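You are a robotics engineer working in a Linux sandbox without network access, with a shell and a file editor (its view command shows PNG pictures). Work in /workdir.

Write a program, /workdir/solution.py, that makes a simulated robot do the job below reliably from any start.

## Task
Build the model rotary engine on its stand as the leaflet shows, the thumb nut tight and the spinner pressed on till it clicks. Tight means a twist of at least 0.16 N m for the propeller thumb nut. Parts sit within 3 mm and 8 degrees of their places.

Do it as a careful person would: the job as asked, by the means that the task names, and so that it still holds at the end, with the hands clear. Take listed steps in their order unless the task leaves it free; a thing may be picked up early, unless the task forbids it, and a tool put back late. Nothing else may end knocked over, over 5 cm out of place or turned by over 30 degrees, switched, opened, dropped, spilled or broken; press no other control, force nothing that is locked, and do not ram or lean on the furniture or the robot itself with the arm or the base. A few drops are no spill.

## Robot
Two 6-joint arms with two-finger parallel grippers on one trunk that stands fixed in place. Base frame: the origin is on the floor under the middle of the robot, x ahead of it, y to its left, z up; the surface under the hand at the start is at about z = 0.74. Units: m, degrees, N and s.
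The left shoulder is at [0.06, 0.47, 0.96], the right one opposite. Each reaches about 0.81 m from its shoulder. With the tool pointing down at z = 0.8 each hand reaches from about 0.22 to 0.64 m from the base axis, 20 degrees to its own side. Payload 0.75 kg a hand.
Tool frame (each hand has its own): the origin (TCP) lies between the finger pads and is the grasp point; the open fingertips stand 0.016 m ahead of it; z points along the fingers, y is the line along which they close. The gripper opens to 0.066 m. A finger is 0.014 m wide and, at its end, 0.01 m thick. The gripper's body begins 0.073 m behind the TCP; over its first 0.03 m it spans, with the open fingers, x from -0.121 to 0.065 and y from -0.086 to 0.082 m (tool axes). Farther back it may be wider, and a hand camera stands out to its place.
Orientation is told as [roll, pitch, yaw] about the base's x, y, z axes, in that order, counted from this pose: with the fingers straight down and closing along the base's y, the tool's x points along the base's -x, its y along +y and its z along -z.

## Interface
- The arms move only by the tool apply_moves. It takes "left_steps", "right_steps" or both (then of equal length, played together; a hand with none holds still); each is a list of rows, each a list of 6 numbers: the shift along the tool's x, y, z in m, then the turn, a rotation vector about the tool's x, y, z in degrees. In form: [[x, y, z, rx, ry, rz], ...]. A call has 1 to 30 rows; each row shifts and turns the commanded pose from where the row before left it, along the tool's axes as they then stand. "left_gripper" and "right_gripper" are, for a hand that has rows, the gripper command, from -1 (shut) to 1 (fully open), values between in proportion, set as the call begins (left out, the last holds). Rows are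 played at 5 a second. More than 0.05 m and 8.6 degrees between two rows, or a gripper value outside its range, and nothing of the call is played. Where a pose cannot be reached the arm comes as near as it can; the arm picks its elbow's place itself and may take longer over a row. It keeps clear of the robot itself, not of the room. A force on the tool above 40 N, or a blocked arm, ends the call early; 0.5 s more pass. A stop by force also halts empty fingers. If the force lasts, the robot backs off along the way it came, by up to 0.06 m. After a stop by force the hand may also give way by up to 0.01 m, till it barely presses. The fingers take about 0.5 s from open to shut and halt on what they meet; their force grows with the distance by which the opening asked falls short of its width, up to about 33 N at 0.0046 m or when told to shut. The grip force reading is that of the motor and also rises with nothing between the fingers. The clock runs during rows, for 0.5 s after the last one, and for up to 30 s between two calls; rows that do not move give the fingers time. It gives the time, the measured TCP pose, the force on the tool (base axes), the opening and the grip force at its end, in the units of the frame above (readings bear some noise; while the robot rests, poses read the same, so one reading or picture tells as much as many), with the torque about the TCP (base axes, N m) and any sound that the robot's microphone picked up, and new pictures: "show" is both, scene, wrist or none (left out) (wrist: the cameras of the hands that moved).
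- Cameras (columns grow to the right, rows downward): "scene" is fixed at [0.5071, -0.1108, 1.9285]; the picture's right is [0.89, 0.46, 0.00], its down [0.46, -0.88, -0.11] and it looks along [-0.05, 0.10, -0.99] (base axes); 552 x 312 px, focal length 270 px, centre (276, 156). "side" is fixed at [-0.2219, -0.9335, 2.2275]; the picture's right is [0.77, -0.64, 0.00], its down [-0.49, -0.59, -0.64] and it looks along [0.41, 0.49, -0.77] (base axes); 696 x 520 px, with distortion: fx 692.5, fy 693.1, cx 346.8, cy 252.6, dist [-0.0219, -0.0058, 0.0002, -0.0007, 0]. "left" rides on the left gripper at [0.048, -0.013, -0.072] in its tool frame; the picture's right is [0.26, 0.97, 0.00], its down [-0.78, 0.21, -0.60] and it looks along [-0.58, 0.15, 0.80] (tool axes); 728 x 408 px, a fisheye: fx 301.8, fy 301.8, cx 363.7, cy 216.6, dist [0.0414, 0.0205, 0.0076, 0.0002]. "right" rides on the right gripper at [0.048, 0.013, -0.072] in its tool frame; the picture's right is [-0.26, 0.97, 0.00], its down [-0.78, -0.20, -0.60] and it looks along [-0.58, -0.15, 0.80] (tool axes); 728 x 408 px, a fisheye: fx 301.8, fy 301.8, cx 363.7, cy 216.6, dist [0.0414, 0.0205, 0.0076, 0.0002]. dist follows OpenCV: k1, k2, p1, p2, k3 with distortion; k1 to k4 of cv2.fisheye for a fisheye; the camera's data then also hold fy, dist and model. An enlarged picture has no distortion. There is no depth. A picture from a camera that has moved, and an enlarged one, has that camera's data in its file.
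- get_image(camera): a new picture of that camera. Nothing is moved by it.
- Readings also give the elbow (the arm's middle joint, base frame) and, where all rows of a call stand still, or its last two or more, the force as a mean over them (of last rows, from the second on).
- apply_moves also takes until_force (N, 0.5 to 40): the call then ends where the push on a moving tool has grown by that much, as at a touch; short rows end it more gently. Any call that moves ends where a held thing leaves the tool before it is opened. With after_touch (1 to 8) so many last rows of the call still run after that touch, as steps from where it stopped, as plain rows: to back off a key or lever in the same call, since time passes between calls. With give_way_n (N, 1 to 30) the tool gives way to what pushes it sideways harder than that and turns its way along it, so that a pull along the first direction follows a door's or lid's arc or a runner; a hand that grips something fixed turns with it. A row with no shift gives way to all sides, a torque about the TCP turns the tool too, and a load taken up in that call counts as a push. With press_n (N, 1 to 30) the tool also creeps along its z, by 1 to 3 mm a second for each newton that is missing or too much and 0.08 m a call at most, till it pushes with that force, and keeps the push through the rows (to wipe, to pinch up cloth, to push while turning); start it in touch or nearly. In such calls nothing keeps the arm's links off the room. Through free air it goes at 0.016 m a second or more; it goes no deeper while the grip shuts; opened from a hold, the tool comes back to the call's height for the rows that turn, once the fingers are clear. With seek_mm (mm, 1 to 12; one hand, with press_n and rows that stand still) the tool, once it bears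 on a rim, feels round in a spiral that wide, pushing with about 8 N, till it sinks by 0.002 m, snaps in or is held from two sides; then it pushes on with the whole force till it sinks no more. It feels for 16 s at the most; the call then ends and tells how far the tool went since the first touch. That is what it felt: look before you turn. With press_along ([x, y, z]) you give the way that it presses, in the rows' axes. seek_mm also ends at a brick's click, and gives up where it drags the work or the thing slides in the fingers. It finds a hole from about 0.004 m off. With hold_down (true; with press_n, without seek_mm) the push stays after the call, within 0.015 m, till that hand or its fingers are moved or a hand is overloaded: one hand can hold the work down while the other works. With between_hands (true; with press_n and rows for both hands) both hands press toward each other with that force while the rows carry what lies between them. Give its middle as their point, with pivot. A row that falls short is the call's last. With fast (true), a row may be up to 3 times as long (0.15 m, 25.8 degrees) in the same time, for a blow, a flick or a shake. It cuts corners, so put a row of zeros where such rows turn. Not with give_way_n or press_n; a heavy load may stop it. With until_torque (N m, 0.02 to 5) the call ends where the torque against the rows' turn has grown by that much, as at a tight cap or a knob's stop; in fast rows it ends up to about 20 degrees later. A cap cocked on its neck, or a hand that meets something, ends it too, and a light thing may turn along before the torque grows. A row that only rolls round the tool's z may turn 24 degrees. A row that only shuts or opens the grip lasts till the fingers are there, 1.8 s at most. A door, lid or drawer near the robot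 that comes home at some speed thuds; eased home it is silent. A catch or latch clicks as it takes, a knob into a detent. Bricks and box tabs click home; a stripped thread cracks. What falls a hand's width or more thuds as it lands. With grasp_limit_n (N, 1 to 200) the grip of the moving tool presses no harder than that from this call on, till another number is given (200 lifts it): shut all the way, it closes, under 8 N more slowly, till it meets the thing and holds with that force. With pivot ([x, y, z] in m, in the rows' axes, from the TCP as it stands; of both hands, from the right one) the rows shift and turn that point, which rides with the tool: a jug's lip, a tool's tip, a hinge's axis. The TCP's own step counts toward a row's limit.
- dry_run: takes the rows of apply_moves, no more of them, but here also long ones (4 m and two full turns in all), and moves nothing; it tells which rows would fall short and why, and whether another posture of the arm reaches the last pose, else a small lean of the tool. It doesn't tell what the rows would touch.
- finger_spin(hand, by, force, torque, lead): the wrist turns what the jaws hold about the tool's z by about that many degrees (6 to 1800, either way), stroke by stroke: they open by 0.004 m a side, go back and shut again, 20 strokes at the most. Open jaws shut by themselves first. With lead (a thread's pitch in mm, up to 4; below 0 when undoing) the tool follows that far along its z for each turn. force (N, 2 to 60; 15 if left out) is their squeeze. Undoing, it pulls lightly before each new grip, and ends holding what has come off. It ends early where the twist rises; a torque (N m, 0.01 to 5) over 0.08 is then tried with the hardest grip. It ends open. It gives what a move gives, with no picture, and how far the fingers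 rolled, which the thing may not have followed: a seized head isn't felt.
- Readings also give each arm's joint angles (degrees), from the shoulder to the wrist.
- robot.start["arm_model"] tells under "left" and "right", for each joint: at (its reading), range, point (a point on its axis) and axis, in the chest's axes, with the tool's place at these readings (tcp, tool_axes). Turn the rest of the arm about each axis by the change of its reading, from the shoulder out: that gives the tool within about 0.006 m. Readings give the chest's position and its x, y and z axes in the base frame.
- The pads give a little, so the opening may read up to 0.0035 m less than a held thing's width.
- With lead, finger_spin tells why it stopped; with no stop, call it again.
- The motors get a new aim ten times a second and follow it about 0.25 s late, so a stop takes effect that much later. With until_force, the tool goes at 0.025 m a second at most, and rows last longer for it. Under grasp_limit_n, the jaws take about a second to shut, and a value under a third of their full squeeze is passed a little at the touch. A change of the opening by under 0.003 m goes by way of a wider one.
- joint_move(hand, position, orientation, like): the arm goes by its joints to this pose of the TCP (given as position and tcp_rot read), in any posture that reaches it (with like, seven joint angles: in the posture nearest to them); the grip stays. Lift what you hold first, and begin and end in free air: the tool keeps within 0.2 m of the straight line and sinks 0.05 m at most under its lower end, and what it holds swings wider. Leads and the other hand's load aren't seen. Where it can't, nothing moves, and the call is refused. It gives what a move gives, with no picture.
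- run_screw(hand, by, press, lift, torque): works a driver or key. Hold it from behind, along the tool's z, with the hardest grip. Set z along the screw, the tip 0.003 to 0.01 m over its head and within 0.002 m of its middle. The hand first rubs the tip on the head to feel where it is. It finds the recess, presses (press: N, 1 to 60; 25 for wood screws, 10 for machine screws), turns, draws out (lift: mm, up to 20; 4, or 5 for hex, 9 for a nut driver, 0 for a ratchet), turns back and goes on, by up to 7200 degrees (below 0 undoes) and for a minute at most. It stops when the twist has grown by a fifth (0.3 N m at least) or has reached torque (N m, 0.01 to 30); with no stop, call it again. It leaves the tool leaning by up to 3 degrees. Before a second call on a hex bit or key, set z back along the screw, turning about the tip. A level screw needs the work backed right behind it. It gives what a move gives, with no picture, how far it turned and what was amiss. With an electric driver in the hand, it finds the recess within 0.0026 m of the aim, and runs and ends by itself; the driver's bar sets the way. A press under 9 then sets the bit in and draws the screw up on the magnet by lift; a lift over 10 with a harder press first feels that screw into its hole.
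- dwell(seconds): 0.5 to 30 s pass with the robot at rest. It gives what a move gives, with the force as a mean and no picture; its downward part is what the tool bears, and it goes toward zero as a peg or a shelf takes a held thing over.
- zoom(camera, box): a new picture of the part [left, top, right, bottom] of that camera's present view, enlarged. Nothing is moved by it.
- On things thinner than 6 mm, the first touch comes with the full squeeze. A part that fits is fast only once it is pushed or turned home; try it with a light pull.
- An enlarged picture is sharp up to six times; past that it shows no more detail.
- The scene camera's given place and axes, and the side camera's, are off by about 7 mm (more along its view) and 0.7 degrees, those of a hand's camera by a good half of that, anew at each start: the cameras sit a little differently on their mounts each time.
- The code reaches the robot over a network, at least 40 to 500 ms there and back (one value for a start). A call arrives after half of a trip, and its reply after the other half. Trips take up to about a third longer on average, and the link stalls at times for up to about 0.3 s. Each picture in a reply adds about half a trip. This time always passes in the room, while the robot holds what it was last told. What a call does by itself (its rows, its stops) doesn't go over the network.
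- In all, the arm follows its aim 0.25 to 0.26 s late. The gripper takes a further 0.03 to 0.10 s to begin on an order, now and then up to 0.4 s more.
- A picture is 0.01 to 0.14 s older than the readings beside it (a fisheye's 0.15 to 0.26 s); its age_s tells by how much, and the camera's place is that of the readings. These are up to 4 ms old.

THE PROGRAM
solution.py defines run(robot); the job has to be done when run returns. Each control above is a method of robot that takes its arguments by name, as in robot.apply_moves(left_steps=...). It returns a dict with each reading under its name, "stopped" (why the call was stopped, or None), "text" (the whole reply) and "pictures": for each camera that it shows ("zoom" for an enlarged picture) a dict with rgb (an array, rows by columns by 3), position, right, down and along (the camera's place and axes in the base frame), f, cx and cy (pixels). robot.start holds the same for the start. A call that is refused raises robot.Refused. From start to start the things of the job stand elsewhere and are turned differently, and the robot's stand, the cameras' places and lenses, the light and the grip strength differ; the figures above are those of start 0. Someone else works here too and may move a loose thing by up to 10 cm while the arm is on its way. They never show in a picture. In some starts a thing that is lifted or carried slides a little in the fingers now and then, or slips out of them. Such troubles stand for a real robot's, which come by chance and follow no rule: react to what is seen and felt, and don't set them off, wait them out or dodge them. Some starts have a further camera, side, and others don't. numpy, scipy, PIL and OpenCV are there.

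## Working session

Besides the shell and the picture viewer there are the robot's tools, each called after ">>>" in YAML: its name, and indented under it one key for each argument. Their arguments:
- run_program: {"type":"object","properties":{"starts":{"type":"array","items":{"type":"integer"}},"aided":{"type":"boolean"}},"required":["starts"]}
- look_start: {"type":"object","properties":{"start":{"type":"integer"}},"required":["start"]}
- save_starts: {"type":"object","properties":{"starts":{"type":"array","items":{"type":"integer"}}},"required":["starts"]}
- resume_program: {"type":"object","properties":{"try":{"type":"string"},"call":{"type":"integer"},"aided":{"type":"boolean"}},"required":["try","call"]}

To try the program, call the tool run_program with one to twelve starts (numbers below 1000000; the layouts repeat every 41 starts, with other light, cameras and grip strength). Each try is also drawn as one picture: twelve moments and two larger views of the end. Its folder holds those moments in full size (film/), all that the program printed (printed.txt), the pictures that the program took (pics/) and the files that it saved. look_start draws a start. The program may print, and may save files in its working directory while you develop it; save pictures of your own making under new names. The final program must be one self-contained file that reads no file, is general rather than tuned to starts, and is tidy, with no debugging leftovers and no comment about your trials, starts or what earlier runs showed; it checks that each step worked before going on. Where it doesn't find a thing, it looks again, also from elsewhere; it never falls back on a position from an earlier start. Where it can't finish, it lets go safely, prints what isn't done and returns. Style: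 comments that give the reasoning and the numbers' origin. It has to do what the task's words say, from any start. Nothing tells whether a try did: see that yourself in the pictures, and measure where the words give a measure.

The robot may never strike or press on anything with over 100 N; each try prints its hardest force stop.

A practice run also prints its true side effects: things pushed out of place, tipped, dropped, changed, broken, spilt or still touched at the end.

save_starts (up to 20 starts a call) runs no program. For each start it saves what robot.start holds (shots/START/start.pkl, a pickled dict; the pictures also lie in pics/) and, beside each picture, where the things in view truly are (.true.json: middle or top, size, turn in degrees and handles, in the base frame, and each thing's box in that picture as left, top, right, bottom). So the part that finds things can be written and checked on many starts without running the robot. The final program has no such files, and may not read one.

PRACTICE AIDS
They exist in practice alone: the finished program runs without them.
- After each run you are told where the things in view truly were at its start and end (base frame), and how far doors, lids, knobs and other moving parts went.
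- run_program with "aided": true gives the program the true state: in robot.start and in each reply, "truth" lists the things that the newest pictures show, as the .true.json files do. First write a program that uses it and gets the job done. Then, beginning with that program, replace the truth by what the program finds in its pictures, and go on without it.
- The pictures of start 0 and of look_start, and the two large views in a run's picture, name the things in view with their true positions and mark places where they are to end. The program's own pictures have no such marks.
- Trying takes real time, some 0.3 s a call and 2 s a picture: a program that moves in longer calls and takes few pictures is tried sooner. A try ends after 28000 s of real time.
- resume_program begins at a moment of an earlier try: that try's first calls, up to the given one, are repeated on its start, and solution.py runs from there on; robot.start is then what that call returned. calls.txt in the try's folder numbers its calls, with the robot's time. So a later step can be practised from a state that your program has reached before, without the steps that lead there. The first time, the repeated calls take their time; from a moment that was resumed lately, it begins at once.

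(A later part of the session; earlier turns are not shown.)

```bash
cd /workdir && cat src/a_geom.py src/c_arm.py
```

```text
import cv2
import numpy as np
from scipy.spatial import ConvexHull, cKDTree
from scipy.spatial.transform import Rotation

MM = 0.001
DEG = np.pi / 180
X, Y, Z = np.eye(3)
HOOKS = {}  #dev
def log(*a, **k): HOOKS.get('log', print)(*a, **k)  #dev
def show(*a, **k): HOOKS.get('show', lambda *a, **k: 0)(*a, **k)  #dev
U = np.r_[[MM] * 3, [DEG] * 3]  #dev


# ---------------------------------------------------------------- poses and cameras

def pose(position=(0, 0, 0), axes=None):
    """A 4 x 4 matrix from a position and a 3 x 3 matrix whose columns are the axes."""
    T = np.eye(4)
    T[:3, 3] = position
    if axes is not None:
        T[:3, :3] = axes
    return T


def turn(vector):
    """The 3 x 3 matrix of a rotation vector."""
    return cv2.Rodrigues(np.asarray(vector, float).reshape(3))[0]


def turn_of(R):
    """The rotation vector of a pose or a 3 x 3 matrix."""
    return Rotation.from_matrix(R[:3, :3]).as_rotvec()


def spun(vector):
    """The pose that only turns."""
    return pose(axes=turn(vector))


def inv(T):
    return pose(-T[:3, :3].T @ T[:3, 3], T[:3, :3].T)


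def apply(T, points):
    return np.asarray(points) @ T[:3, :3].T + T[:3, 3]


def shifted(T, by):
    """The pose moved along the outer frame's axes."""
    return pose(T[:3, 3] + by, T[:3, :3])


def gap(A, B):
    """What takes pose A to pose B: the shift and the rotation vector, in the outer frame."""
    return np.r_[B[:3, 3] - A[:3, 3], turn_of(B[:3, :3] @ A[:3, :3].T)]


def nudged(T, by):
    """The pose moved by a gap."""
    return pose(T[:3, 3] + by[:3], turn(by[3:]) @ T[:3, :3])


def norm(v):
    return np.linalg.norm(v, axis=-1)


def unit(v):
    v = np.asarray(v, float)
    return v / np.maximum(norm(v), 1e-12)[..., None]


def wrap(angle, period=2 * np.pi):
    return (angle + period / 2) % period - period / 2


def heading(T):
    """The direction of a pose's x axis, seen from above."""
    return np.arctan2(T[1, 0], T[0, 0])


def radial(angle):
    return np.stack([np.cos(angle), np.sin(angle), np.zeros_like(angle)], -1)


def camera_pose(picture):
    """The pose that a picture's data give; its axes are the picture's right, down and along."""
    u, _, vt = np.linalg.svd(np.column_stack([picture[k] for k in ('right', 'down', 'along')]))
    return pose(picture['position'], u @ vt)


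def to_pixels(picture, points):
    """Where points in a camera's frame lie in its whole picture, with the lens's distortion."""
    p = np.asarray(points, float).reshape(-1, 3)
    r = np.maximum(np.hypot(p[:, 0], p[:, 1]), 1e-9)
    if picture.get('model') == 'fisheye':
        t = np.arctan2(r, p[:, 2])
        k = picture['dist']
        scale = t * (1 + k[0] * t ** 2 + k[1] * t ** 4 + k[2] * t ** 6 + k[3] * t ** 8) / r
    else:
        scale = 1 / np.maximum(p[:, 2], 1e-3)
        if picture.get('model') == 'radial':
            s = np.minimum(r * scale, 1.5) ** 2
            scale = scale * (1 + picture['dist'][0] * s + picture['dist'][1] * s ** 2)
    return p[:, :2] * scale[:, None] * picture['f'] + [picture['cx'], picture['cy']]
from b_grid import *

# ---------------------------------------------------------------- the arms

HAND_DOWN = np.diag([-1.0, 1.0, -1.0])      # the tool's axes at roll, pitch and yaw 0
JOINTS = [0, 1, 3, 4, 5, 6]                 # the third of the seven readings belongs to no joint
FULL_OPENING = 66 * MM
KINK = np.arctan2(0.06, 0.3)                # the elbow lies this much ahead of the upper arm's own line


class Trouble(Exception):
    """A step did not go as it should."""


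class Arm:
    """One arm, with the errors of its readings learnt from what its camera sees.

    Poses are in the mat's frame: z = 0 on the mat, x and y along its grid, the origin near the robot's.
    Joint angles q are always those of the readings.
    """

    # What is learnt, with its spread as the task's words give it: six joint offsets, the place and
    # lean of the arm's foot, the camera's seat on the hand, and the sag of shoulder, elbow and wrist.
    SPREAD = np.r_[[2.5 * DEG] * 6, [15 * MM] * 2, 6 * MM, [1 * DEG] * 3, [4 * MM] * 3, [0.5 * DEG] * 3, [0.3 * DEG] * 3]
    # Each joint's stiffness in N m per radian, from the force readings against the joint's lag.
    STIFFNESS = np.array([100, 90, 200, 40, 100, 10.0])

    def __init__(self, robot, side, mat):
        self.robot, self.side, self.mat = robot, side, mat
        start = robot.start
        model, chest = start['arm_model'][side], pose(start['chest position'], np.transpose(start['chest axes']))
        self.at = np.radians(model['at'])[JOINTS]
        # Within its range, elbow and wrist are kept from going straight, where they follow badly.
        self.low = np.maximum(np.radians(model['range'])[JOINTS, 0], np.radians([-180, -180, 28, -115, 7, -180]))
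        self.high = np.minimum(np.radians(model['range'])[JOINTS, 1], np.radians([180, 180, 165, 115, 112, 180]))
        self.points = apply(chest, np.array(model['point'])[JOINTS])
        self.axes = unit(np.array(model['axis'])[JOINTS]) @ chest[:3, :3].T
        self.home = self.read_pose(start)
        self.lens = start['pictures'][side]
        self.seat = inv(self.home) @ camera_pose(self.lens)
        self.shoulder = apply(inv(mat), self.points[1])
        self.errors = np.zeros(len(self.SPREAD))
        self.sightings, self.calibrated = [], False
        self.q = self.at.copy()
        self.aim = self.at.copy()
        self.slack = np.zeros(6)            # how far the middle of each joint's play lies off the expected
        self.command = self.home.copy()
        self.opening, self.squeeze = start[side + '_opening'], 0.0
        self.stopped, self.said = None, ''

    # ---- kinematics

    def read_pose(self, reply):
        axes = Rotation.from_euler('xyz', reply[self.side + '_tcp_rot'], degrees=True).as_matrix()
        return pose(reply[self.side + '_position'], axes @ HAND_DOWN)

    def chain(self, q):
        """The tool's pose by the robot's own model, and each joint's axis and a point on it."""
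        R, t = np.eye(3), np.zeros(3)
        axes, points = np.empty((6, 3)), np.empty((6, 3))
        for j in range(6):
            axes[j], points[j] = R @ self.axes[j], R @ self.points[j] + t
            R = R @ turn(self.axes[j] * (q[j] - self.at[j]))
            t = points[j] - R @ self.points[j]
        return pose(t, R) @ self.home, axes, points

    def foot(self, errors):
        return inv(self.mat) @ pose(self.points[1] + errors[6:9], turn(errors[9:12])) @ pose(-self.points[1])

    def true_chain(self, q, errors=None):
        """The same, in the mat's frame and with the errors learnt."""
        e = self.errors if errors is None else errors
        lean = np.array([q[1] + KINK, q[1] + q[2], q[1] + q[2] + q[4]])      # of upper arm, forearm and hand
        load = np.cumsum((np.sin(lean) * [1.0, 0.7, 0.2])[::-1])[::-1]
        T, axes, points = self.chain(q + e[:6] + np.array([0, e[18] * load[0], e[19] * load[1], 0, e[20] * load[2], 0]))
        foot = self.foot(e)
        return foot @ T, axes @ foot[:3, :3].T, apply(foot, points)

    def camera_seat(self, errors=None):
        e = self.errors if errors is None else errors
        return nudged(self.seat, e[12:18])

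    def camera(self, q=None):
        return self.true_chain(self.q if q is None else q)[0] @ self.camera_seat()

    def tool(self, q=None):
        return self.true_chain(self.q if q is None else q)[0]

    @staticmethod
    def jacobian(T, axes, points):
        return np.c_[np.cross(axes, T[:3, 3] - points), axes].T

    def _solve(self, chain, T, q):
        for _ in range(25):
            here, axes, points = chain(q)
            miss = gap(here, T)
            if np.abs(miss).max() < 2e-6:
                return q
            J = self.jacobian(here, axes, points)
            step = np.linalg.solve(J.T @ J + 1e-7 * np.eye(6), J.T @ miss)
            q = q + step * min(1, 0.4 / np.abs(step).max())
        return None

    def rough(self, poses):
        """Joint angles for many tool poses at once, elbow up and wrist unflipped, from the arm's triangle.

        A pose beyond reach gives a straight elbow, which the limits rule out.
        """
        poses = inv(self.foot(self.errors)) @ poses
        upper, fore, hand = self.points[2] - self.points[1], self.points[4] - self.points[2], self.home[:3, 3] - self.points[4]
        y, z = poses[..., :3, 1], poses[..., :3, 2]
        to_wrist = poses[..., :3, 3] - norm(hand) * z - self.points[1]
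        reach, a, b = norm(to_wrist), norm(upper), norm(fore)
        elbow = np.arccos(np.clip((reach ** 2 - a ** 2 - b ** 2) / (2 * a * b), -1, 1))
        lean = np.arccos(to_wrist[..., 2] / reach) - np.arctan2(b * np.sin(elbow), a + b * np.cos(elbow))
        azimuth = np.arctan2(to_wrist[..., 1], to_wrist[..., 0])
        forearm = radial(azimuth) * np.sin(lean + elbow)[..., None] + Z * np.cos(lean + elbow)[..., None]
        level, hinge = radial(azimuth + np.pi / 2), unit(np.cross(forearm, z))

        def angle(u, v, axis):
            return np.arctan2(np.sum(np.cross(u, v) * axis, -1), np.sum(u * v, -1))

        return np.stack([azimuth * self.axes[0, 2], lean - KINK, elbow + KINK,
                         angle(level, hinge, forearm) * np.sign(self.axes[3] @ fore), angle(forearm, z, hinge),
                         angle(hinge, y, z) * np.sign(self.axes[5] @ hand)], -1) - self.errors[:6]

    def solve(self, T, spare=3 * DEG):
        """The joint angles for a tool pose; None where there are none."""
        q = self.rough(T)
        q = self._solve(self.true_chain, T, q) if self.within_limits(q, spare - 4 * DEG) else None
        return q if q is not None and self.within_limits(q, spare) else None

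    def within_limits(self, q, spare=3 * DEG):
        return np.all((q > self.low + spare) & (q < self.high - spare), -1)

    def toward(self, T, q):
        """Joint angles near q for a pose on the way: its place counts, its orientation may give."""
        first, W = q, np.diag([1, 1, 1, 0.01, 0.01, 0.01])
        for _ in range(5):
            here, axes, points = self.true_chain(q)
            J = self.jacobian(here, axes, points)
            step = np.linalg.solve(J.T @ W @ J + 1e-4 * np.eye(6), J.T @ W @ gap(here, T) + 1e-4 * (first - q))
            q = np.clip(q + step * min(1, 0.4 / max(np.abs(step).max(), 1e-9)), self.low, self.high)
        return q

    def strain(self, poses):
        """How awkward each pose is: 0 for an easy one, infinite out of reach."""
        q = self.rough(poses)
        _, _, elbow, roll, pitch, spin = np.moveaxis(q, -1, 0) / DEG
        over = np.maximum([(55 - elbow) / 15, (elbow - 135) / 15, (28 - pitch) / 12, (pitch - 95) / 10, (abs(spin) - 140) / 25], 0)
        return np.where(self.within_limits(q, 5 * DEG), (over ** 2).sum(0) + 0.5 * (roll / 90) ** 2, np.inf)

    # ---- learning the errors

    def sight(self, view):
        """Notes where the mat's grid shows the camera to be, up to whole squares. Says whether it did."""
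        C = fit_grid(view, view.pose, 0.03 if self.calibrated else 0.2)
        if C is None or self.calibrated and norm(gap(view.pose, C)[:3]) > 6 * MM:
            return False
        H = grid_terms(view, C, 0.5)[0] / 0.3 ** 2 + np.diag(np.r_[[1.0] * 3, [0.01] * 3])
        floor = np.diag(np.r_[[0.2 * MM] * 3, [0.04 * DEG] * 3] ** 2)       # what the model leaves unexplained
        self.sightings = self.sightings[:8] + self.sightings[8:][-24:] + [(view.q, C, np.linalg.inv(H) + floor)]
        if self.calibrated:
            self.refit()
            view.pose = self.camera(view.q)
        return True

    def calibrate(self, phase=None):
        """Settles on which square each sighting lies, and returns where the grid lies against the robot's axes.

        The lines' directions and spacing alone fix the errors to a few millimetres, which tells the squares.
        """
        self.refit(False)
        misses = np.array([gap(self.camera(q), C)[:2] for q, C, _ in self.sightings])
        own = np.angle(np.exp(2j * np.pi * misses / GRID).sum(0)) / (2 * np.pi) * GRID
        own = own if phase is None else phase + wrap(own - phase, GRID)
        self.sightings = [(q, shifted(C, np.r_[own + wrap(miss - own, GRID) - miss, 0]), covariance)
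                          for (q, C, covariance), miss in zip(self.sightings, misses)]
        self.refit()
        self.refit()
        self.calibrated = True
        return own

    def shift_frame(self, by):
        """Takes all sightings to lie some whole squares farther along the grid."""
        self.sightings = [(q, shifted(C, by), covariance) for q, C, covariance in self.sightings]
        self.errors[6:9] += by
        self.refit()

    def refit(self, squares_known=True):
        for _ in range(2 if squares_known else 4):
            H, g = np.diag(self.SPREAD ** -2), self.errors / self.SPREAD ** 2
            for q, C, covariance in self.sightings:
                miss, J = self._sighting_terms(q, C)
                W = np.linalg.inv(covariance + (0 if squares_known else np.diag([1.0, 1.0, 0, 0, 0, 0])))
                if self.calibrated:
                    W = W / (1 + miss @ W @ miss / 50)
                H, g = H + J.T @ W @ J, g + J.T @ W @ miss
            self.errors = self.errors - np.linalg.solve(H, g)

    def _sighting_terms(self, q, C):
        T, axes, points = self.true_chain(q)
        here = T @ self.camera_seat()
        joints = self.jacobian(here, axes, points)
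        lean = np.array([q[1] + KINK, q[1] + q[2], q[1] + q[2] + q[4]])
        load = np.cumsum((np.sin(lean) * [1.0, 0.7, 0.2])[::-1])[::-1]
        foot = self.jacobian(here, np.eye(3), points[1])
        J = np.c_[joints, np.eye(6)[:, :3], foot, np.kron(np.eye(2), T[:3, :3]), joints[:, [1, 2, 4]] * load]
        return gap(C, here), J

    # ---- moving

    def _heard(self, reply):
        """Joint angles and pose are each rounded; together they tell the angles more finely."""
        rough = q = np.radians(reply[self.side + '_joint angles'])[JOINTS]
        read, W = self.read_pose(reply), np.diag(np.r_[[0.06 * MM] * 3, [0.04 * DEG] * 3] ** -2)
        for _ in range(2):
            T, axes, points = self.chain(q)
            J, firm = self.jacobian(T, axes, points), (0.04 * DEG) ** -2
            q = q + np.linalg.solve(J.T @ W @ J + firm * np.eye(6), J.T @ W @ gap(T, read) + firm * (rough - q))
        self.q = q
        self.opening, self.squeeze = reply[self.side + '_opening'], reply[self.side + '_gripper_force']
        self.stopped, self.said = reply['stopped'], reply['text']
        if self.stopped:        # a stop leaves the commanded pose at the measured one
            self.aim, self.command = q.copy(), read

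    def jump(self, q):
        """Goes by the joints to these angles. As the pose is told outright, the commanded pose is then known."""
        T = self.chain(q)[0]
        angles = Rotation.from_matrix(T[:3, :3] @ HAND_DOWN).as_euler('xyz', degrees=True)
        self.aim, self.command = q.copy(), T
        self._heard(self.robot.joint_move(hand=self.side, position=T[:3, 3].tolist(), orientation=angles.tolist(),
                                          like=np.insert(q / DEG, 2, 0).tolist()))

    def play_of(self, q):
        """The middle and the half width of the band of aim less angle in which friction holds each joint still.

        The arm's weight bears on the shoulder's band in proportion to the reach.
        """
        reach = 0.3 * (np.sin(q[1] + KINK) + np.sin(q[1] + q[2])) + 0.1 * np.sin(q[1] + q[2] + q[4])
        middle = np.array([0, -0.45 - 1.85 * reach, -0.3, 0, 0, 0]) * DEG
        return middle + self.slack, np.array([0.15, 0.75 + 0.75 * reach, 0.33, 0.1, 0.2, 0.15]) * DEG

    def send(self, poses, opening=None, still=0, **options):
        """Sends the commanded pose through a list of poses. Rows are rounded as the robot rounds them."""
        rows = []
        for T in poses:
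            step = inv(self.command) @ T
            shift, roll = np.round(step[:3, 3], 4), np.round(turn_of(step) / DEG, 2)
            rows.append([*shift.tolist(), *roll.tolist()])
            self.command = self.command @ pose(shift, turn(roll * DEG))
        rows += [[0.0] * 6] * max(still, not rows)
        if opening is not None:
            options[self.side + '_gripper'] = float(np.clip(2 * opening / FULL_OPENING - 1, -1, 1))
        for first in range(0, len(rows), 30):
            self._heard(self.robot.apply_moves(**{self.side + '_steps': rows[first:first + 30]}, **options))
            if self.stopped:
                break

    def play(self, aims, **options):
        """Sends the arm through a list of joint aims, in rows within the allowed size."""
        poses = [self.command]
        for aim in aims:
            count = 1
            while True:
                more = [self.chain(self.aim + (aim - self.aim) * (i + 1) / count)[0] for i in range(count)]
                steps = np.array([gap(a, b) for a, b in zip(poses[-1:] + more, more)])
                size = max(norm(steps[:, :3]).max() / 0.049, norm(steps[:, 3:]).max() / (8.5 * DEG))
                if size <= 1:
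                    break
                count = int(np.ceil(count * size))
            poses += more
            self.aim = aim.copy()
        self.send(poses[1:], **options)

    def _note_play(self, way):
        """A joint that has just turned one way rests at that edge of its band; any other lies inside it."""
        middle, half = self.play_of(self.q)
        lag = self.aim - self.q - middle
        self.slack = np.clip(self.slack + np.where(way != 0, lag - way * half, lag - np.clip(lag, -half, half)),
                             -0.8 * DEG, 0.8 * DEG)

    def follow(self, path, learn=False, **options):
        """Moves through joint angles, each joint led by its play in the direction that it turns."""
        aims, last, start = [], self.q, self.q
        lead = self.aim - self.q
        for q in path:
            middle, half = self.play_of(q)
            way = np.clip((q - last) / (0.06 * DEG), -1, 1)
            lead = middle + way * half + (1 - np.abs(way)) * np.clip(lead - middle, -half, half)
            aims.append(q + lead)
            last = q
        self.play(aims, **options)
        if learn and not self.stopped:
            self._note_play(np.where((np.abs(way) == 1) & ((self.q - start) * way > 0.1 * DEG), way, 0))

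    def creep(self, by, weights=(1, 1, 0.3), learn=True, **options):
        """Shifts the tool a little without a turn of the commanded pose, which would land about 1 mm astray.

        The shift to command is the one whose effect, through the joints' play, comes nearest.
        """
        to_aims = np.linalg.inv(self.jacobian(*self.chain(self.aim)))[:, :3]
        J, (middle, half), start = self.jacobian(*self.true_chain(self.q))[:3], self.play_of(self.q), self.q
        lattice = np.stack(np.meshgrid(*[np.arange(-7, 8)] * 3), -1).reshape(-1, 3)
        best = np.array(by, float)
        for pitch in (1.2 * MM, 0.3 * MM, 0.1 * MM):
            shifts = best + lattice * pitch
            lag = self.aim + shifts @ to_aims.T - start - middle
            effect = (lag - np.clip(lag, -half, half)) @ J.T
            best = shifts[np.argmin(norm((effect - by) * weights) ** 2 + 0.001 * norm(shifts - by) ** 2)]
        self.aim = self._solve(self.chain, shifted(self.command, best), self.aim)
        self.send([shifted(self.command, best)], **options)
        if learn and not self.stopped:
            self._note_play(np.where(np.abs(self.q - start) > 0.08 * DEG, np.sign(self.q - start), 0))

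    def settle(self, T, within=1 * MM, height=1.5 * MM, lean=1 * DEG, tries=8):
        """Brings the tool to a pose nearby, by its readings. Says whether it got there."""
        for _ in range(tries):
            miss = gap(self.tool(), T)
            if norm(miss[:2]) < within and abs(miss[2]) < height and norm(miss[3:]) < lean:
                return True
            if norm(miss[3:]) > lean or miss[2] > height or norm(miss[:3]) > 6 * MM:
                q = self.solve(T, 0)
                if q is None:
                    return False
                self.follow([q], learn=True, still=1)
            else:
                self.creep(np.r_[miss[:2], min(miss[2], 0)], still=1)
            if self.stopped:
                return False
        return False

    def sink(self, T, step=8 * MM, within=0.7 * MM):
        """Lowers the tool onto a pose in short steps, steering by the readings. Returns the height left over.

        Each step asks only for itself, so that what holds the tool up is pressed with a few newtons at most.
        """
        stalls = 0
        while stalls < 2:
            miss = gap(self.tool(), T)[:3]
            if miss[2] > -within:
                break
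            down, height = min(max(-0.8 * miss[2], 1 * MM), step), self.tool()[2, 3]
            self.creep(np.r_[miss[:2], -down - 2 * MM * stalls], learn=False)
            stalls = stalls + 1 if height - self.tool()[2, 3] < 0.25 * down or self.stopped else 0
            log('   sink', gap(T, self.tool()) / U, self.stopped or '', level=2)  #dev
        return self.tool()[2, 3] - T[2, 3]

    def line(self, T, step=0.04, start=None):
        """Joint angles along the straight way to a tool pose; None if that pose is out of reach."""
        start = self.q if start is None else start
        goal, here = self.solve(T, 0), self.tool(start)
        if goal is None:
            return None
        count = int(max(1, np.ceil(norm(T[:3, 3] - here[:3, 3]) / step), np.ceil(np.abs(goal - start).max() / (8 * DEG))))
        path = []
        for i in range(1, count):
            q = start + (goal - start) * i / count
            path.append(self.toward(pose(here[:3, 3] + (T[:3, 3] - here[:3, 3]) * i / count, self.tool(q)[:3, :3]), q))
        return path + [goal]

    # ---- looking

    def rest(self):
        """Waits till the arm has all but stopped."""
        for _ in range(6):
            before = self.tool()
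            self.send([])
            if norm(gap(before, self.tool())[:3]) < 0.5 * MM:
                return

    def zoom(self, box):
        """An enlarged picture, taken at rest, since the picture is older than its data.

        Those data are also a fresh and finer reading of the arm's pose.
        """
        for _ in range(3):
            self.rest()
            view = View(self.robot.zoom(camera=self.side, box=[int(round(b)) for b in box])['pictures']['zoom'])
            before, fine = self.tool(), self._solve(self.chain, view.read @ inv(self.seat), self.q)
            self.q = self.q if fine is None else fine
            if norm(gap(before, self.tool())[:3]) < 0.7 * MM:
                break
            log('   zoom again', gap(before, self.tool()) / U, level=1)  #dev
        view.q, view.side, view.opening = self.q.copy(), self.side, self.opening
        self.place(view)
        return view

    def zoom_on(self, points, margin=6):
        """An enlarged picture of some points in the mat's frame."""
        pixels = to_pixels(self.lens, apply(inv(self.camera()), points))
        size = np.array(self.lens['rgb'].shape[1::-1])
        low = np.clip(pixels.min(0) - margin, 0, size - 40)
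        return self.zoom([*low, *np.clip(pixels.max(0) + margin, low + 40, size)])

    def place(self, view):
        """Works out anew where a picture of this arm's was taken, with all that has been learnt since."""
        view.pose, view.tool = self.camera(view.q), self.tool(view.q)

    def looking(self, target, distance, swing=0.0, lean=0.0, aside=0.0):
        """The most upright tool pose in reach that shows a point in the open space just ahead of the fingers.

        The line of sight leans away from the shoulder by lean at least, and sideways by aside; swing turns
        the hand about it.
        """
        eye = self.seat[:3, 3]
        ray = unit([0, 0, 0.085] - eye)
        upright = turn(unit(np.cross(HAND_DOWN @ ray, -Z)) * np.arccos(ray[2])) @ HAND_DOWN
        outward = turn(Z * np.arctan2(*(target - self.shoulder)[1::-1]))
        for angle in np.arange(lean, 65 * DEG, 5 * DEG):
            R = outward @ turn(-Y * angle) @ turn(X * aside) @ turn(Z * swing) @ upright
            T = pose(target - R @ (eye + ray * distance), R)
            if self.strain(T) < 2.5:
                return T
        return None
```

```bash
cd /workdir && cat src/d_shape.py src/e_parts.py src/f_survey.py
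```

```text
from c_arm import *

# ---------------------------------------------------------------- edge models, and fitting them to pictures


def square_to(axis):
    """Two unit vectors square to an axis and to each other."""
    u = unit(np.cross(axis, Y if abs(axis[1]) < 0.9 else X))
    return u, np.cross(axis, u)


class Shape:
    """A thing as the camera sees it: its sharp edges, its round flanks, and convex solids that hide what is behind.

    The methods that build it take millimetres.
    """

    def __init__(self):
        self.points, self.tangents, self.weights = np.zeros((0, 3)), np.zeros((0, 3)), np.zeros(0)
        self.flanks = []        # both ends, both radii, weight
        self.solids = []        # planes (outward normal, offset), middle, radius, corners

    def _edge(self, points, tangents, weight):
        self.points = np.r_[self.points, points * MM]
        self.tangents = np.r_[self.tangents, unit(tangents)]
        self.weights = np.r_[self.weights, np.full(len(points), weight)]

    def circle(self, centre, radius, axis=Z, weight=1.0, count=None):
        count = count or int(np.clip(4 * radius, 16, 120))
        u, v = square_to(axis)
        a = (np.arange(count)[:, None] + 0.5) * 2 * np.pi / count
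        self._edge(centre + radius * (u * np.cos(a) + v * np.sin(a)), v * np.cos(a) - u * np.sin(a), weight)

    def lines(self, corners, closed=False, weight=1.0, spacing=1.2):
        corners = np.asarray(corners, float)
        for a, b in zip(corners, np.roll(corners, -1, 0) if closed else corners[1:]):
            count = max(1, int(norm(b - a) / spacing))
            self._edge(a + np.outer((np.arange(count) + 0.5) / count, b - a), np.tile(b - a, (count, 1)), weight)

    def solid(self, corners):
        corners = np.asarray(corners, float) * MM
        planes = np.unique(np.round(ConvexHull(corners).equations, 6), axis=0)
        middle = (corners.min(0) + corners.max(0)) / 2
        self.solids.append((planes, middle, norm(corners - middle).max(), corners))

    def round(self, a, b, radius, radius_b=None, rims=(1.0, 1.0), flank=1.0, solid=True):
        """A cylinder or cone from a to b; rims and flank are the weights of its edges."""
        a, b = np.asarray(a, float), np.asarray(b, float)
        radii, axis = (radius, radius if radius_b is None else radius_b), unit(b - a)
        for end, r, weight in zip((a, b), radii, rims):
            if weight:
                self.circle(end, r, axis, weight)
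        if flank:
            self.flanks.append((a * MM, b * MM, radii[0] * MM, radii[1] * MM, flank))
        if solid:
            u, v = square_to(axis)
            angles = np.linspace(0, 2 * np.pi, 8 if radius < 5 else 16 if radius < 15 else 32, endpoint=False)[:, None]
            ring = u * np.cos(angles) + v * np.sin(angles)
            self.solid(np.r_[a + radii[0] * ring, b + radii[1] * ring])

    def block(self, low, high, weight=1.0):
        corners = np.array([[x, y, z] for x in (low[0], high[0]) for y in (low[1], high[1]) for z in (low[2], high[2])])
        for i in range(8):
            for bit in (1, 2, 4):
                if weight and not i & bit:
                    self.lines(corners[[i, i | bit]], weight=weight)
        self.solid(corners)

    def add(self, other, T=np.eye(4), edges=True):
        """Takes in another shape at a pose; without its edges it only hides things."""
        R = T[:3, :3]
        if edges:
            self.points = np.r_[self.points, apply(T, other.points)]
            self.tangents = np.r_[self.tangents, other.tangents @ R.T]
            self.weights = np.r_[self.weights, other.weights]
            self.flanks += [(apply(T, a), apply(T, b), *rest) for a, b, *rest in other.flanks]
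        for planes, middle, radius, corners in other.solids:
            normals = planes[:, :3] @ R.T
            self.solids.append((np.c_[normals, planes[:, 3] - normals @ T[:3, 3]], apply(T, middle), radius,
                                apply(T, corners)))
        return self

    def cloud(self, spacing=2.5 * MM):
        """Points spread over the solids' outer faces."""
        points = []
        for *_, corners in self.solids:
            for a, b, c in corners[ConvexHull(corners).simplices]:
                n = int(max(norm(a - b), norm(b - c), norm(c - a)) / spacing) + 1
                i, j = np.triu_indices(n + 1)
                points.append(a + np.outer(i / n, b - a) + np.outer(1 - j / n, c - a))
        points = np.concatenate(points)
        points = points[np.argsort(-norm(points - points.mean(0)))]      # of near neighbours, keep the outermost
        points = points[np.unique(np.floor(points / spacing), axis=0, return_index=True)[1]]
        return points[self.distances(points) > -1 * MM]

    def distances(self, points, beyond=0.03):
        """How far each point lies outside the solids, at the least; below zero inside."""
        distance = np.full(len(points), beyond)
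        for planes, middle, radius, _ in self.solids:
            offset = points - middle
            near = np.nonzero(np.einsum('ij,ij->i', offset, offset) < (radius + beyond) ** 2)[0]
            if len(near):
                distance[near] = np.minimum(distance[near], (planes[:, :3] @ points[near].T + planes[:, 3:]).max(0))
        return distance

    def outline(self, eye):
        """Points, tangents and weights of all edges, with the flanks as they are seen from a point."""
        points, tangents, weights = [self.points], [self.tangents], [self.weights]
        for a, b, ra, rb, weight in self.flanks:
            length = norm(b - a)
            axis = (b - a) / length
            height = (eye - a) @ axis
            out = eye - a - height * axis
            cosine = (ra + (rb - ra) * height / length) / max(norm(out), 1e-6)
            if abs(cosine) < 0.95:
                count = int(np.clip(length / (1.5 * MM), 2, 24))
                for sign in (1, -1):
                    n = cosine * unit(out) + sign * np.sqrt(1 - cosine ** 2) * np.cross(axis, unit(out))
                    run = b + rb * n - a - ra * n
                    points.append(a + ra * n + np.outer((np.arange(count) + 0.5) / count, run))
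                    tangents.append(np.tile(unit(run), (count, 1)))
                    weights.append(np.full(count, weight))
        return np.concatenate(points), np.concatenate(tangents), np.concatenate(weights)

    def hides(self, points, eye, grown=-0.12 * MM):
        """Which points are hidden from the eye by the solids, each grown by a margin."""
        hidden = np.zeros(len(points), bool)
        to_eye = eye - points
        way = unit(to_eye)
        for planes, middle, radius, _ in self.solids:
            near = np.nonzero(~hidden & (norm(np.cross(middle - points, way)) < radius + grown))[0]
            if len(near):
                start = points[near] @ planes[:, :3].T + planes[:, 3] - grown
                rate = to_eye[near] @ planes[:, :3].T
                cut = -start / np.where(np.abs(rate) < 1e-12, 1e-12, rate)
                enters, leaves = np.where(rate < 0, cut, 0).max(1), np.where(rate >= 0, cut, 1).min(1)
                hidden[near] = np.maximum(enters, 0) < np.minimum(leaves, 1)
        return hidden


def seen_edges(view, shape, T, cover=None):
    """The edges of a shape at pose T in the camera's frame that the picture can show.

    cover is a shape in the camera's frame that may hide some of them.
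    """
    eye = inv(T)[:3, 3]
    points, tangents, weights = shape.outline(eye)
    keep = np.nonzero(view.inside(view.project(apply(T, points)), 3) & (apply(T, points)[:, 2] > 0.02)
                      & (norm(np.cross(tangents, unit(points - eye))) > 0.2))[0]
    keep = keep[~shape.hides(points[keep], eye)]
    if cover is not None:
        keep = keep[~cover.hides(apply(T, points[keep]), np.zeros(3), 0.0)]
    return points[keep], tangents[keep], weights[keep]


def edge_pixels(view, T, points, tangents):
    """The edge points in the picture, and the unit normals of the edges there."""
    p = apply(T, points)
    pixels = view.project(p)
    along = unit(view.project(p + 1e-4 * tangents @ T[:3, :3].T) - pixels)
    return pixels, along[:, ::-1] * [-1, 1]


def edges_near(view, pixels, normals, reach):
    """For each point, the offsets and strengths (0 to 1) of up to three edges within reach along its normal."""
    level = int(np.clip(np.log2(reach / 6), 0, 3))
    scale, steps = 2 ** level, int(np.ceil(reach / 2 ** level)) + 1
    grid = ((pixels + 0.5) / scale - 0.5)[:, None] + normals[:, None] * np.arange(-steps, steps + 1)[:, None]
    gx, gy, light = (cv2.remap(g, grid.astype(np.float32), None, cv2.INTER_LINEAR) for g in view.slopes(level))
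    nx, ny = normals.T[:, :, None, None]
    across, along = norm(gx * nx + gy * ny), norm(gy * nx - gx * ny)
    left, middle, right = across[:, :-2], across[:, 1:-1], across[:, 2:]
    peak = (middle > left) & (middle >= right) & (along[:, 1:-1] < 0.6 * middle)
    strength = np.where(peak, middle ** 2 / (middle ** 2 + (EDGE_SLOPE * light[:, 1:-1]) ** 2 + 1e-9), 0)
    offset = np.arange(1 - steps, steps) + 0.5 * (left - right) / np.minimum(left - 2 * middle + right, -1e-9)
    best = np.argsort(-strength, 1)[:, :3]
    return np.take_along_axis(offset, best, 1) * scale, np.take_along_axis(strength, best, 1)


EDGE_SLOPE = 0.03       # change of log brightness per pixel at which an edge counts half


def edge_terms(view, T, edges, found, width):
    """Normal equations that pull a shape at T (camera frame) onto the edges found, and the weight that fits."""
    points, _, weights = edges
    pixels, normals, offsets, strengths = found
    p = apply(T, points)
    misses = np.sum((view.project(p) - pixels) * normals, 1)[:, None] - offsets
    votes = strengths / (1 + (misses / width) ** 2) ** 2
    best = np.argmax(votes, 1)[:, None]
    miss, vote = np.take_along_axis(misses, best, 1)[:, 0], np.take_along_axis(votes, best, 1)[:, 0] * weights
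    slope = np.c_[normals, -np.sum(normals * p[:, :2], 1) / p[:, 2]] * (view.f / p[:, 2:])
    J = np.c_[slope, np.cross(p - T[:3, 3], slope)]
    # Neighbouring points share their errors, so each counts as no better than a pixel.
    w = vote / max(width, 1.0) ** 2
    return (J.T * w) @ J, (J.T * w) @ miss, vote


def fit_shape(view, shape, T, spread, reach=3 * MM, cover=None, prior=None):
    """Refines the pose T of a shape in the camera's frame.

    spread is the 6 x 6 covariance of the prior (T unless given), reach how far off T may be.
    Returns the pose, the information that the picture gave, and the share of the edges that was found.
    """
    prior, firm = T if prior is None else prior, np.linalg.inv(spread)
    pixel = norm(T[:3, 3]) / view.f
    least = max(4.0, 0.6 * MM / pixel)
    reach = max(reach / pixel, least)
    while True:
        edges = seen_edges(view, shape, T, cover)
        if len(edges[0]) < 12:
            return T, np.zeros((6, 6)), 0.0
        pixels, normals = edge_pixels(view, T, *edges[:2])
        found = (pixels, normals, *edges_near(view, pixels, normals, reach))
        for width in np.array([0.6, 0.45, 0.3, 0.25]) * reach:
            H, g, vote = edge_terms(view, T, edges, found, width)
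            T = nudged(T, -np.linalg.solve(H + firm, g + firm @ gap(prior, T)))
        if reach <= least:
            return T, H, edge_terms(view, T, edges, found, least / 2)[2].sum() / edges[2].sum()
        reach = max(reach * 0.5, least)


def share_seen(view, shape, T, width=1 * MM, cover=None):
    """The share of a shape's edges that the picture shows within about this width, without any fitting."""
    edges = seen_edges(view, shape, T, cover)
    if len(edges[0]) < 12:
        return 0.0
    pixels, normals = edge_pixels(view, T, *edges[:2])
    width = max(width * view.f / norm(T[:3, 3]), 2.0)
    offsets, strengths = edges_near(view, pixels, normals, 2 * width)
    return (strengths / (1 + (offsets / width) ** 2) ** 2).max(1) @ edges[2] / edges[2].sum()


def spread_of(shift, lean, axes=np.eye(3)):
    """A pose covariance from spreads along and about three axes (the columns)."""
    B = np.kron(np.eye(2), axes)
    return B @ np.diag(np.r_[np.broadcast_to(shift, 3), np.broadcast_to(lean, 3)] ** 2) @ B.T
from d_shape import *

# ---------------------------------------------------------------- the kit and the hand
# Sizes are in millimetres, measured on enlarged pictures against the mat's grid.
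# A disc's frame lies in the middle of its underside, with x toward one of its holes.

BORE, HOLE, HOLE_CIRCLE = 4.35, 2.32, 14
SHAFT_TOP, THREAD_START, ROD_TOP = 153, 121, 93.5
NINTHS = np.arange(9) * 40 * DEG


def disc(radius, height, holes=False, bevel=0.0, foot=0.5):
    shape = Shape()
    shape.round([0, 0, 0], [0, 0, height - bevel], radius, rims=(foot, 0.5 if bevel else 1), flank=0.7)
    if bevel:
        shape.circle([0, 0, height], radius - bevel, weight=0.7)
    bores(shape, height, holes)
    return shape


def bores(shape, height, holes):
    shape.circle([0, 0, height], BORE, weight=1.5, count=24)
    for angle in NINTHS[::3] if holes else ():
        shape.circle(HOLE_CIRCLE * radial(angle) + Z * height, HOLE, weight=1.5)


def stand_shape():
    shape = Shape()
    shape.round([0, 0, 0], [0, 0, 14], 65, rims=(0.5, 1))
    shape.round([0, 0, 14], [0, 0, 26], 24, rims=(0.3, 0.7))
    shape.round([0, 0, 26], [0, 0, SHAFT_TOP - 2], 4, rims=(0, 0), flank=2)
    shape.round([0, 0, SHAFT_TOP - 2], [0, 0, SHAFT_TOP], 4, 3, rims=(0.5, 1.5), flank=0)
    for foot in HOLE_CIRCLE * radial(NINTHS[::3]):
        shape.round(foot + Z * 26, foot + Z * (ROD_TOP - 2.5), 2, rims=(0, 0), flank=1.5)
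        shape.round(foot + Z * (ROD_TOP - 2.5), foot + Z * ROD_TOP, 2, 1, rims=(0, 0.5), flank=0)
    return shape


def ring_shape():
    shape = Shape()
    shape.round([0, 0, 0], [0, 0, 11.4], 25.9, rims=(0.8, 0.5), solid=False)
    shape.circle([0, 0, 12], 25.3, weight=0.5)
    shape.round([0, 0, 0], [0, 0, 12], 16.4, rims=(0.7, 1), flank=0, solid=False)
    for angle in np.arange(0, 360, 30) * DEG:
        piece = np.r_[25.9 * radial(angle + np.arange(3) * 15 * DEG), 17.1 * radial(angle + np.array([0, 30]) * DEG)]
        shape.solid(np.r_[piece, piece + Z * 12])
    return shape


def intake_shape():
    shape = disc(23, 16, holes=True)
    for out in radial(NINTHS):
        shape.round(23 * out + Z * 3.5, 66 * out + Z * 3.5, 2.3, rims=(0, 0), flank=0.3)
        shape.round(66 * out + Z * 3.5, 72.5 * out + Z * 7, 2.3, rims=(0, 0), flank=0)
        shape.round(73 * out + Z * 7, 74 * out + Z * 13.5, 2.35, rims=(0, 0.6), flank=0)
    return shape


def crankcase_shape():
    """Nine faces, each with a T-slot that is open at the top."""
    shape, half = Shape(), 33 * np.tan(20 * DEG)
    slot = [(33, 4.38), (29, 4.38), (29, 7.2), (24.6, 7.2)]
    for angle in NINTHS:
        R = turn(Z * angle).T
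        rim = [(33, half)] + slot + [(x, -y) for x, y in slot[::-1]] + [(33, -half)]
        shape.lines(np.c_[rim, np.full(len(rim), 20)] @ R, spacing=1.0)
        shape.lines(np.array([[33, -half, 0], [33, half, 0]]) @ R, weight=0.3)
        shape.lines(np.array([[33, -4.38, 20], [33, -4.38, 4], [33, 4.38, 4], [33, 4.38, 20]]) @ R, weight=0.5, spacing=1.5)
    corners = 33 / np.cos(20 * DEG) * radial(NINTHS + 20 * DEG)
    shape.solid(np.r_[corners, corners + Z * 20])
    bores(shape, 20, True)
    return shape


def cylinder_shape(barrel=1.0, fins=True):
    """Its frame lies on its axis at the flange's back, with x toward the head and z along the rocker post.

    barrel is the weight of the round edges, which say nothing about how it is rolled.
    """
    shape = Shape()
    shape.block([0, -6.8, -7.9], [3.5, 6.8, 7.9], 1.2)
    shape.block([3.9, -3.8, -7.8], [8.2, 3.8, 7.8], 0.7)
    shape.block([49.8, -1.5, 6], [53.4, 1.5, 17.7], 1.5)
    shape.round([8.2, 0, 0], [10.4, 0, 0], 9.8, rims=(barrel, barrel), flank=barrel)
    shape.round([10.4, 0, 0], [49.7, 0, 0], 7.8, rims=(0, 0), flank=0.7 * barrel)
    if fins:
        for x in 18 + 2.39 * np.arange(13):
            shape.round([x, 0, 0], [x + 0.85, 0, 0], 10.3, rims=(0.2, 0.2), flank=0.5)
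    else:
        shape.round([18, 0, 0], [47.6, 0, 0], 10.2, rims=(0.5 * barrel, 0.3 * barrel), flank=1.5 * barrel)
    shape.round([49.7, 0, 0], [52.7, 0, 0], 9.4, 8.4, rims=(0.4 * barrel, 0.7 * barrel), flank=barrel)
    shape.round([53, 0, 0], [60.5, 0, 0], 1.4, rims=(0, 0), flank=barrel)
    return shape


def cover_shape():
    shape = disc(32.5, 10, holes=True, foot=0.3)
    for out in radial(NINTHS):
        shape.circle(28 * out + Z * 11.2, 1.9, weight=0.25)
    return shape


def push_rod_shape():
    shape = disc(21, 14, holes=True)
    for out in radial(NINTHS):
        shape.round(21 * out + Z * 2, 79.5 * out + Z * 2, 1.1, rims=(0, 0), flank=0.25)
    return shape


def propeller_shape():
    """The blades lie along x and are twisted: their leading edge is the higher one."""
    shape = disc(17, 14)
    sections = [(17, 9.3, 9.0, 3), (28, 8, 8, 4.5), (50, 12.5, 11.7, 5), (78, 15.7, 14.3, 4.5), (104, 14.8, 13.6, 3.5),
                (122, 9.3, 8.5, 2), (130, 3.3, 2.2, 0.5)]
    for R in (np.eye(3), turn(Z * np.pi)):
        leading = np.array([[x, front, 7 + rise] for x, front, _, rise in sections]) @ R
        trailing = np.array([[x, -back, 7 - rise] for x, _, back, rise in sections]) @ R
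        shape.lines(np.r_[leading, trailing[::-1]], weight=0.3, spacing=3)
        for i in range(len(sections) - 1):
            corners = np.r_[leading[i:i + 2], trailing[i:i + 2]]
            shape.solid(np.r_[corners - Z * 1.5, corners + Z * 0.1])
    return shape


def spinner_shape():
    shape = Shape()
    shape.round([0, 0, 0], [0, 0, 7.5], 11.05)
    angles = np.radians([0, 15, 30, 45, 60, 80])
    for (r0, z0), (r1, z1) in zip(*[np.c_[11.05 * np.cos(a), 7.5 + 15 * np.sin(a)] for a in (angles[:-1], angles[1:])]):
        shape.round([0, 0, z0], [0, 0, z1], r0, r1, rims=(0, 0), flank=0.7)
    return shape


def peg_shape(radius, height):
    shape = Shape()
    shape.round([0, 0, 0], [0, 0, height], radius, rims=(0.5, 0), flank=1)
    shape.round([0, 0, height], [0, 0, height + 0.5], radius, radius - 0.8, rims=(0, 1), flank=0, solid=False)
    if radius > 5:      # a pedestal carries a pin
        shape.round([0, 0, height], [0, 0, height + 7], 3.4, rims=(0, 0), flank=0.5)
    return shape


class Kind:
    """A kind of thing. It looks the same after a turn by 1/fold of a circle; fold 0 means round.

    radius and height are its hub's, seat the height of its underside in the finished model.
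    """

    def __init__(self, name, shape, colour, radius, height, fold=0, seat=None, sketch=None):
        self.name, self.shape, self.sketch, self.colour, self.fold = name, shape, sketch or shape, colour, fold
        self.radius, self.height, self.seat = radius * MM, height * MM, seat and seat * MM
        self.cloud = self.sketch.cloud(2.5 * MM if radius < 50 else 3.5 * MM)


STAND = Kind('stand', stand_shape(), 'dark', 65, 14, 3)
RING = Kind('mounting ring', ring_shape(), 'red', 26, 12, 0, 26)
INTAKE = Kind('intake pipe ring', intake_shape(), 'copper', 23, 16, 3, 38)
CRANKCASE = Kind('crankcase', crankcase_shape(), 'steel', 33, 20, 3, 54)
CYLINDER = Kind('cylinder', cylinder_shape(), 'dark', 10.5, 10.5, 1, sketch=cylinder_shape(fins=False))
CYLINDER_ENDS = cylinder_shape(0, fins=False)
COVER = Kind('crankcase cover', cover_shape(), 'steel', 32.5, 10, 3, 74)
PUSH_RODS = Kind('push rod ring', push_rod_shape(), 'steel', 21, 14, 3, 84)
BOSS = Kind('propeller boss', disc(18.9, 10, bevel=0.5, foot=0.8), 'dark', 19, 10, 0, 98)
PROPELLER = Kind('propeller', propeller_shape(), 'wood', 17, 14, 2, 108)
WASHER = Kind('washer', disc(18, 4, bevel=0.5, foot=0.3), 'steel', 18, 4, 0, 122)
NUT = Kind('thumb nut', disc(15.1, 11), 'brass', 15, 11, 0, 126)
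SPINNER = Kind('spinner', spinner_shape(), 'steel', 11, 7.5, 0, 140)
PEG = Kind('peg', peg_shape(3.5, 8), 'pine', 3.5, 8)
PEDESTAL = Kind('pedestal', peg_shape(9, 9), 'pine', 9, 9)

TIP = np.array([3.3, 0, 16.3]) * MM       # the middle of the fingertips' edge in the tool's frame
TIP_WIDTH = 10.4 * MM


def finger_shape():
    """The finger on the +y side, when shut: a wedge that widens and thickens toward its root."""
    shape = Shape()
    inner = [[5.2, 0, 0], [17.8, 3.5, -35.6], [29, 7, -78]]
    outer = [[4.7, 2.4, 0], [13, 17, -35.6], [29, 27, -78]]
    for i in (0, 1):
        side = np.array(inner[i:i + 2] + outer[i:i + 2])
        shape.solid(np.r_[side, side * [-1, 1, 1]] + TIP / MM)
    return shape


def body_shape(side):
    """The rest of the hand: the rail, the motor housing, the fisheye camera and the dummy camera opposite it."""
    shape, y = Shape(), -13 if side == 'left' else 13
    shape.solid([[x * w, s * 78, z] for x in (-1, 1) for s in (-1, 1) for w, z in ((24, -72), (35, -102))])
    for low, high in (([-30, -50, -76], [30, 50, -60]), ([-38, -42, -230], [38, 42, -100]),
                      ([38, y - 14, -103], [65, y + 14, -74]), ([-122, -23, -145], [-61, 23, -94]),
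                      ([-70, -23, -135], [-35, 23, -86])):
        shape.block(low, high, 0)
    return shape


FINGER = finger_shape()
BODIES = {side: body_shape(side) for side in ('left', 'right')}


def fingers_shape(opening):
    return Shape().add(FINGER, pose(Y * opening / 2)).add(FINGER, pose(-Y * opening / 2, np.diag([1, -1, 1])))
from e_parts import *

# ---------------------------------------------------------------- the first look round

TABLE = -9 * MM                         # the table's top against the mat's
MAT_SIZE = np.array([0.36, 0.86])
MAT_HEIGHT = 0.749                      # "about 0.74" and the mat's thickness; the grid then tells it exactly


def hand_down(position, yaw=0.0, pitch=0.0):
    return pose(position, turn(Z * yaw) @ turn(-Y * pitch) @ HAND_DOWN)


def find_mat(pictures):
    """The middle of the mat, roughly, from the room's cameras: where a box of its size holds most green."""
    pitch = 0.01
    x, y = np.arange(-0.1, 1.1, pitch), np.arange(-1.0, 1.0, pitch)
    points = np.stack(np.broadcast_arrays(x[:, None], y, MAT_HEIGHT), -1)
    votes = np.zeros(points.shape[:2], np.float32)
    for picture in pictures:
        pixels = to_pixels(picture, apply(inv(camera_pose(picture)), points)).reshape(*votes.shape, 2)
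        green = is_mat(cv2.blur(picture['rgb'], (3, 3))).astype(np.float32)
        votes += cv2.remap(green - 0.3, pixels.astype(np.float32), None, cv2.INTER_LINEAR)
    score = cv2.blur(votes, tuple(int(n) | 1 for n in MAT_SIZE[::-1] / pitch))
    i, j = np.unravel_index(np.argmax(score), score.shape)
    return np.array([x[i], y[j], 0]) if score[i, j] > 0.2 else None


def wide_view(arm):
    """The open space ahead of the fingers, about 50 degrees across."""
    return arm.zoom([205, 0, 485, 280] if arm.side == 'right' else [243, 0, 523, 280])
```

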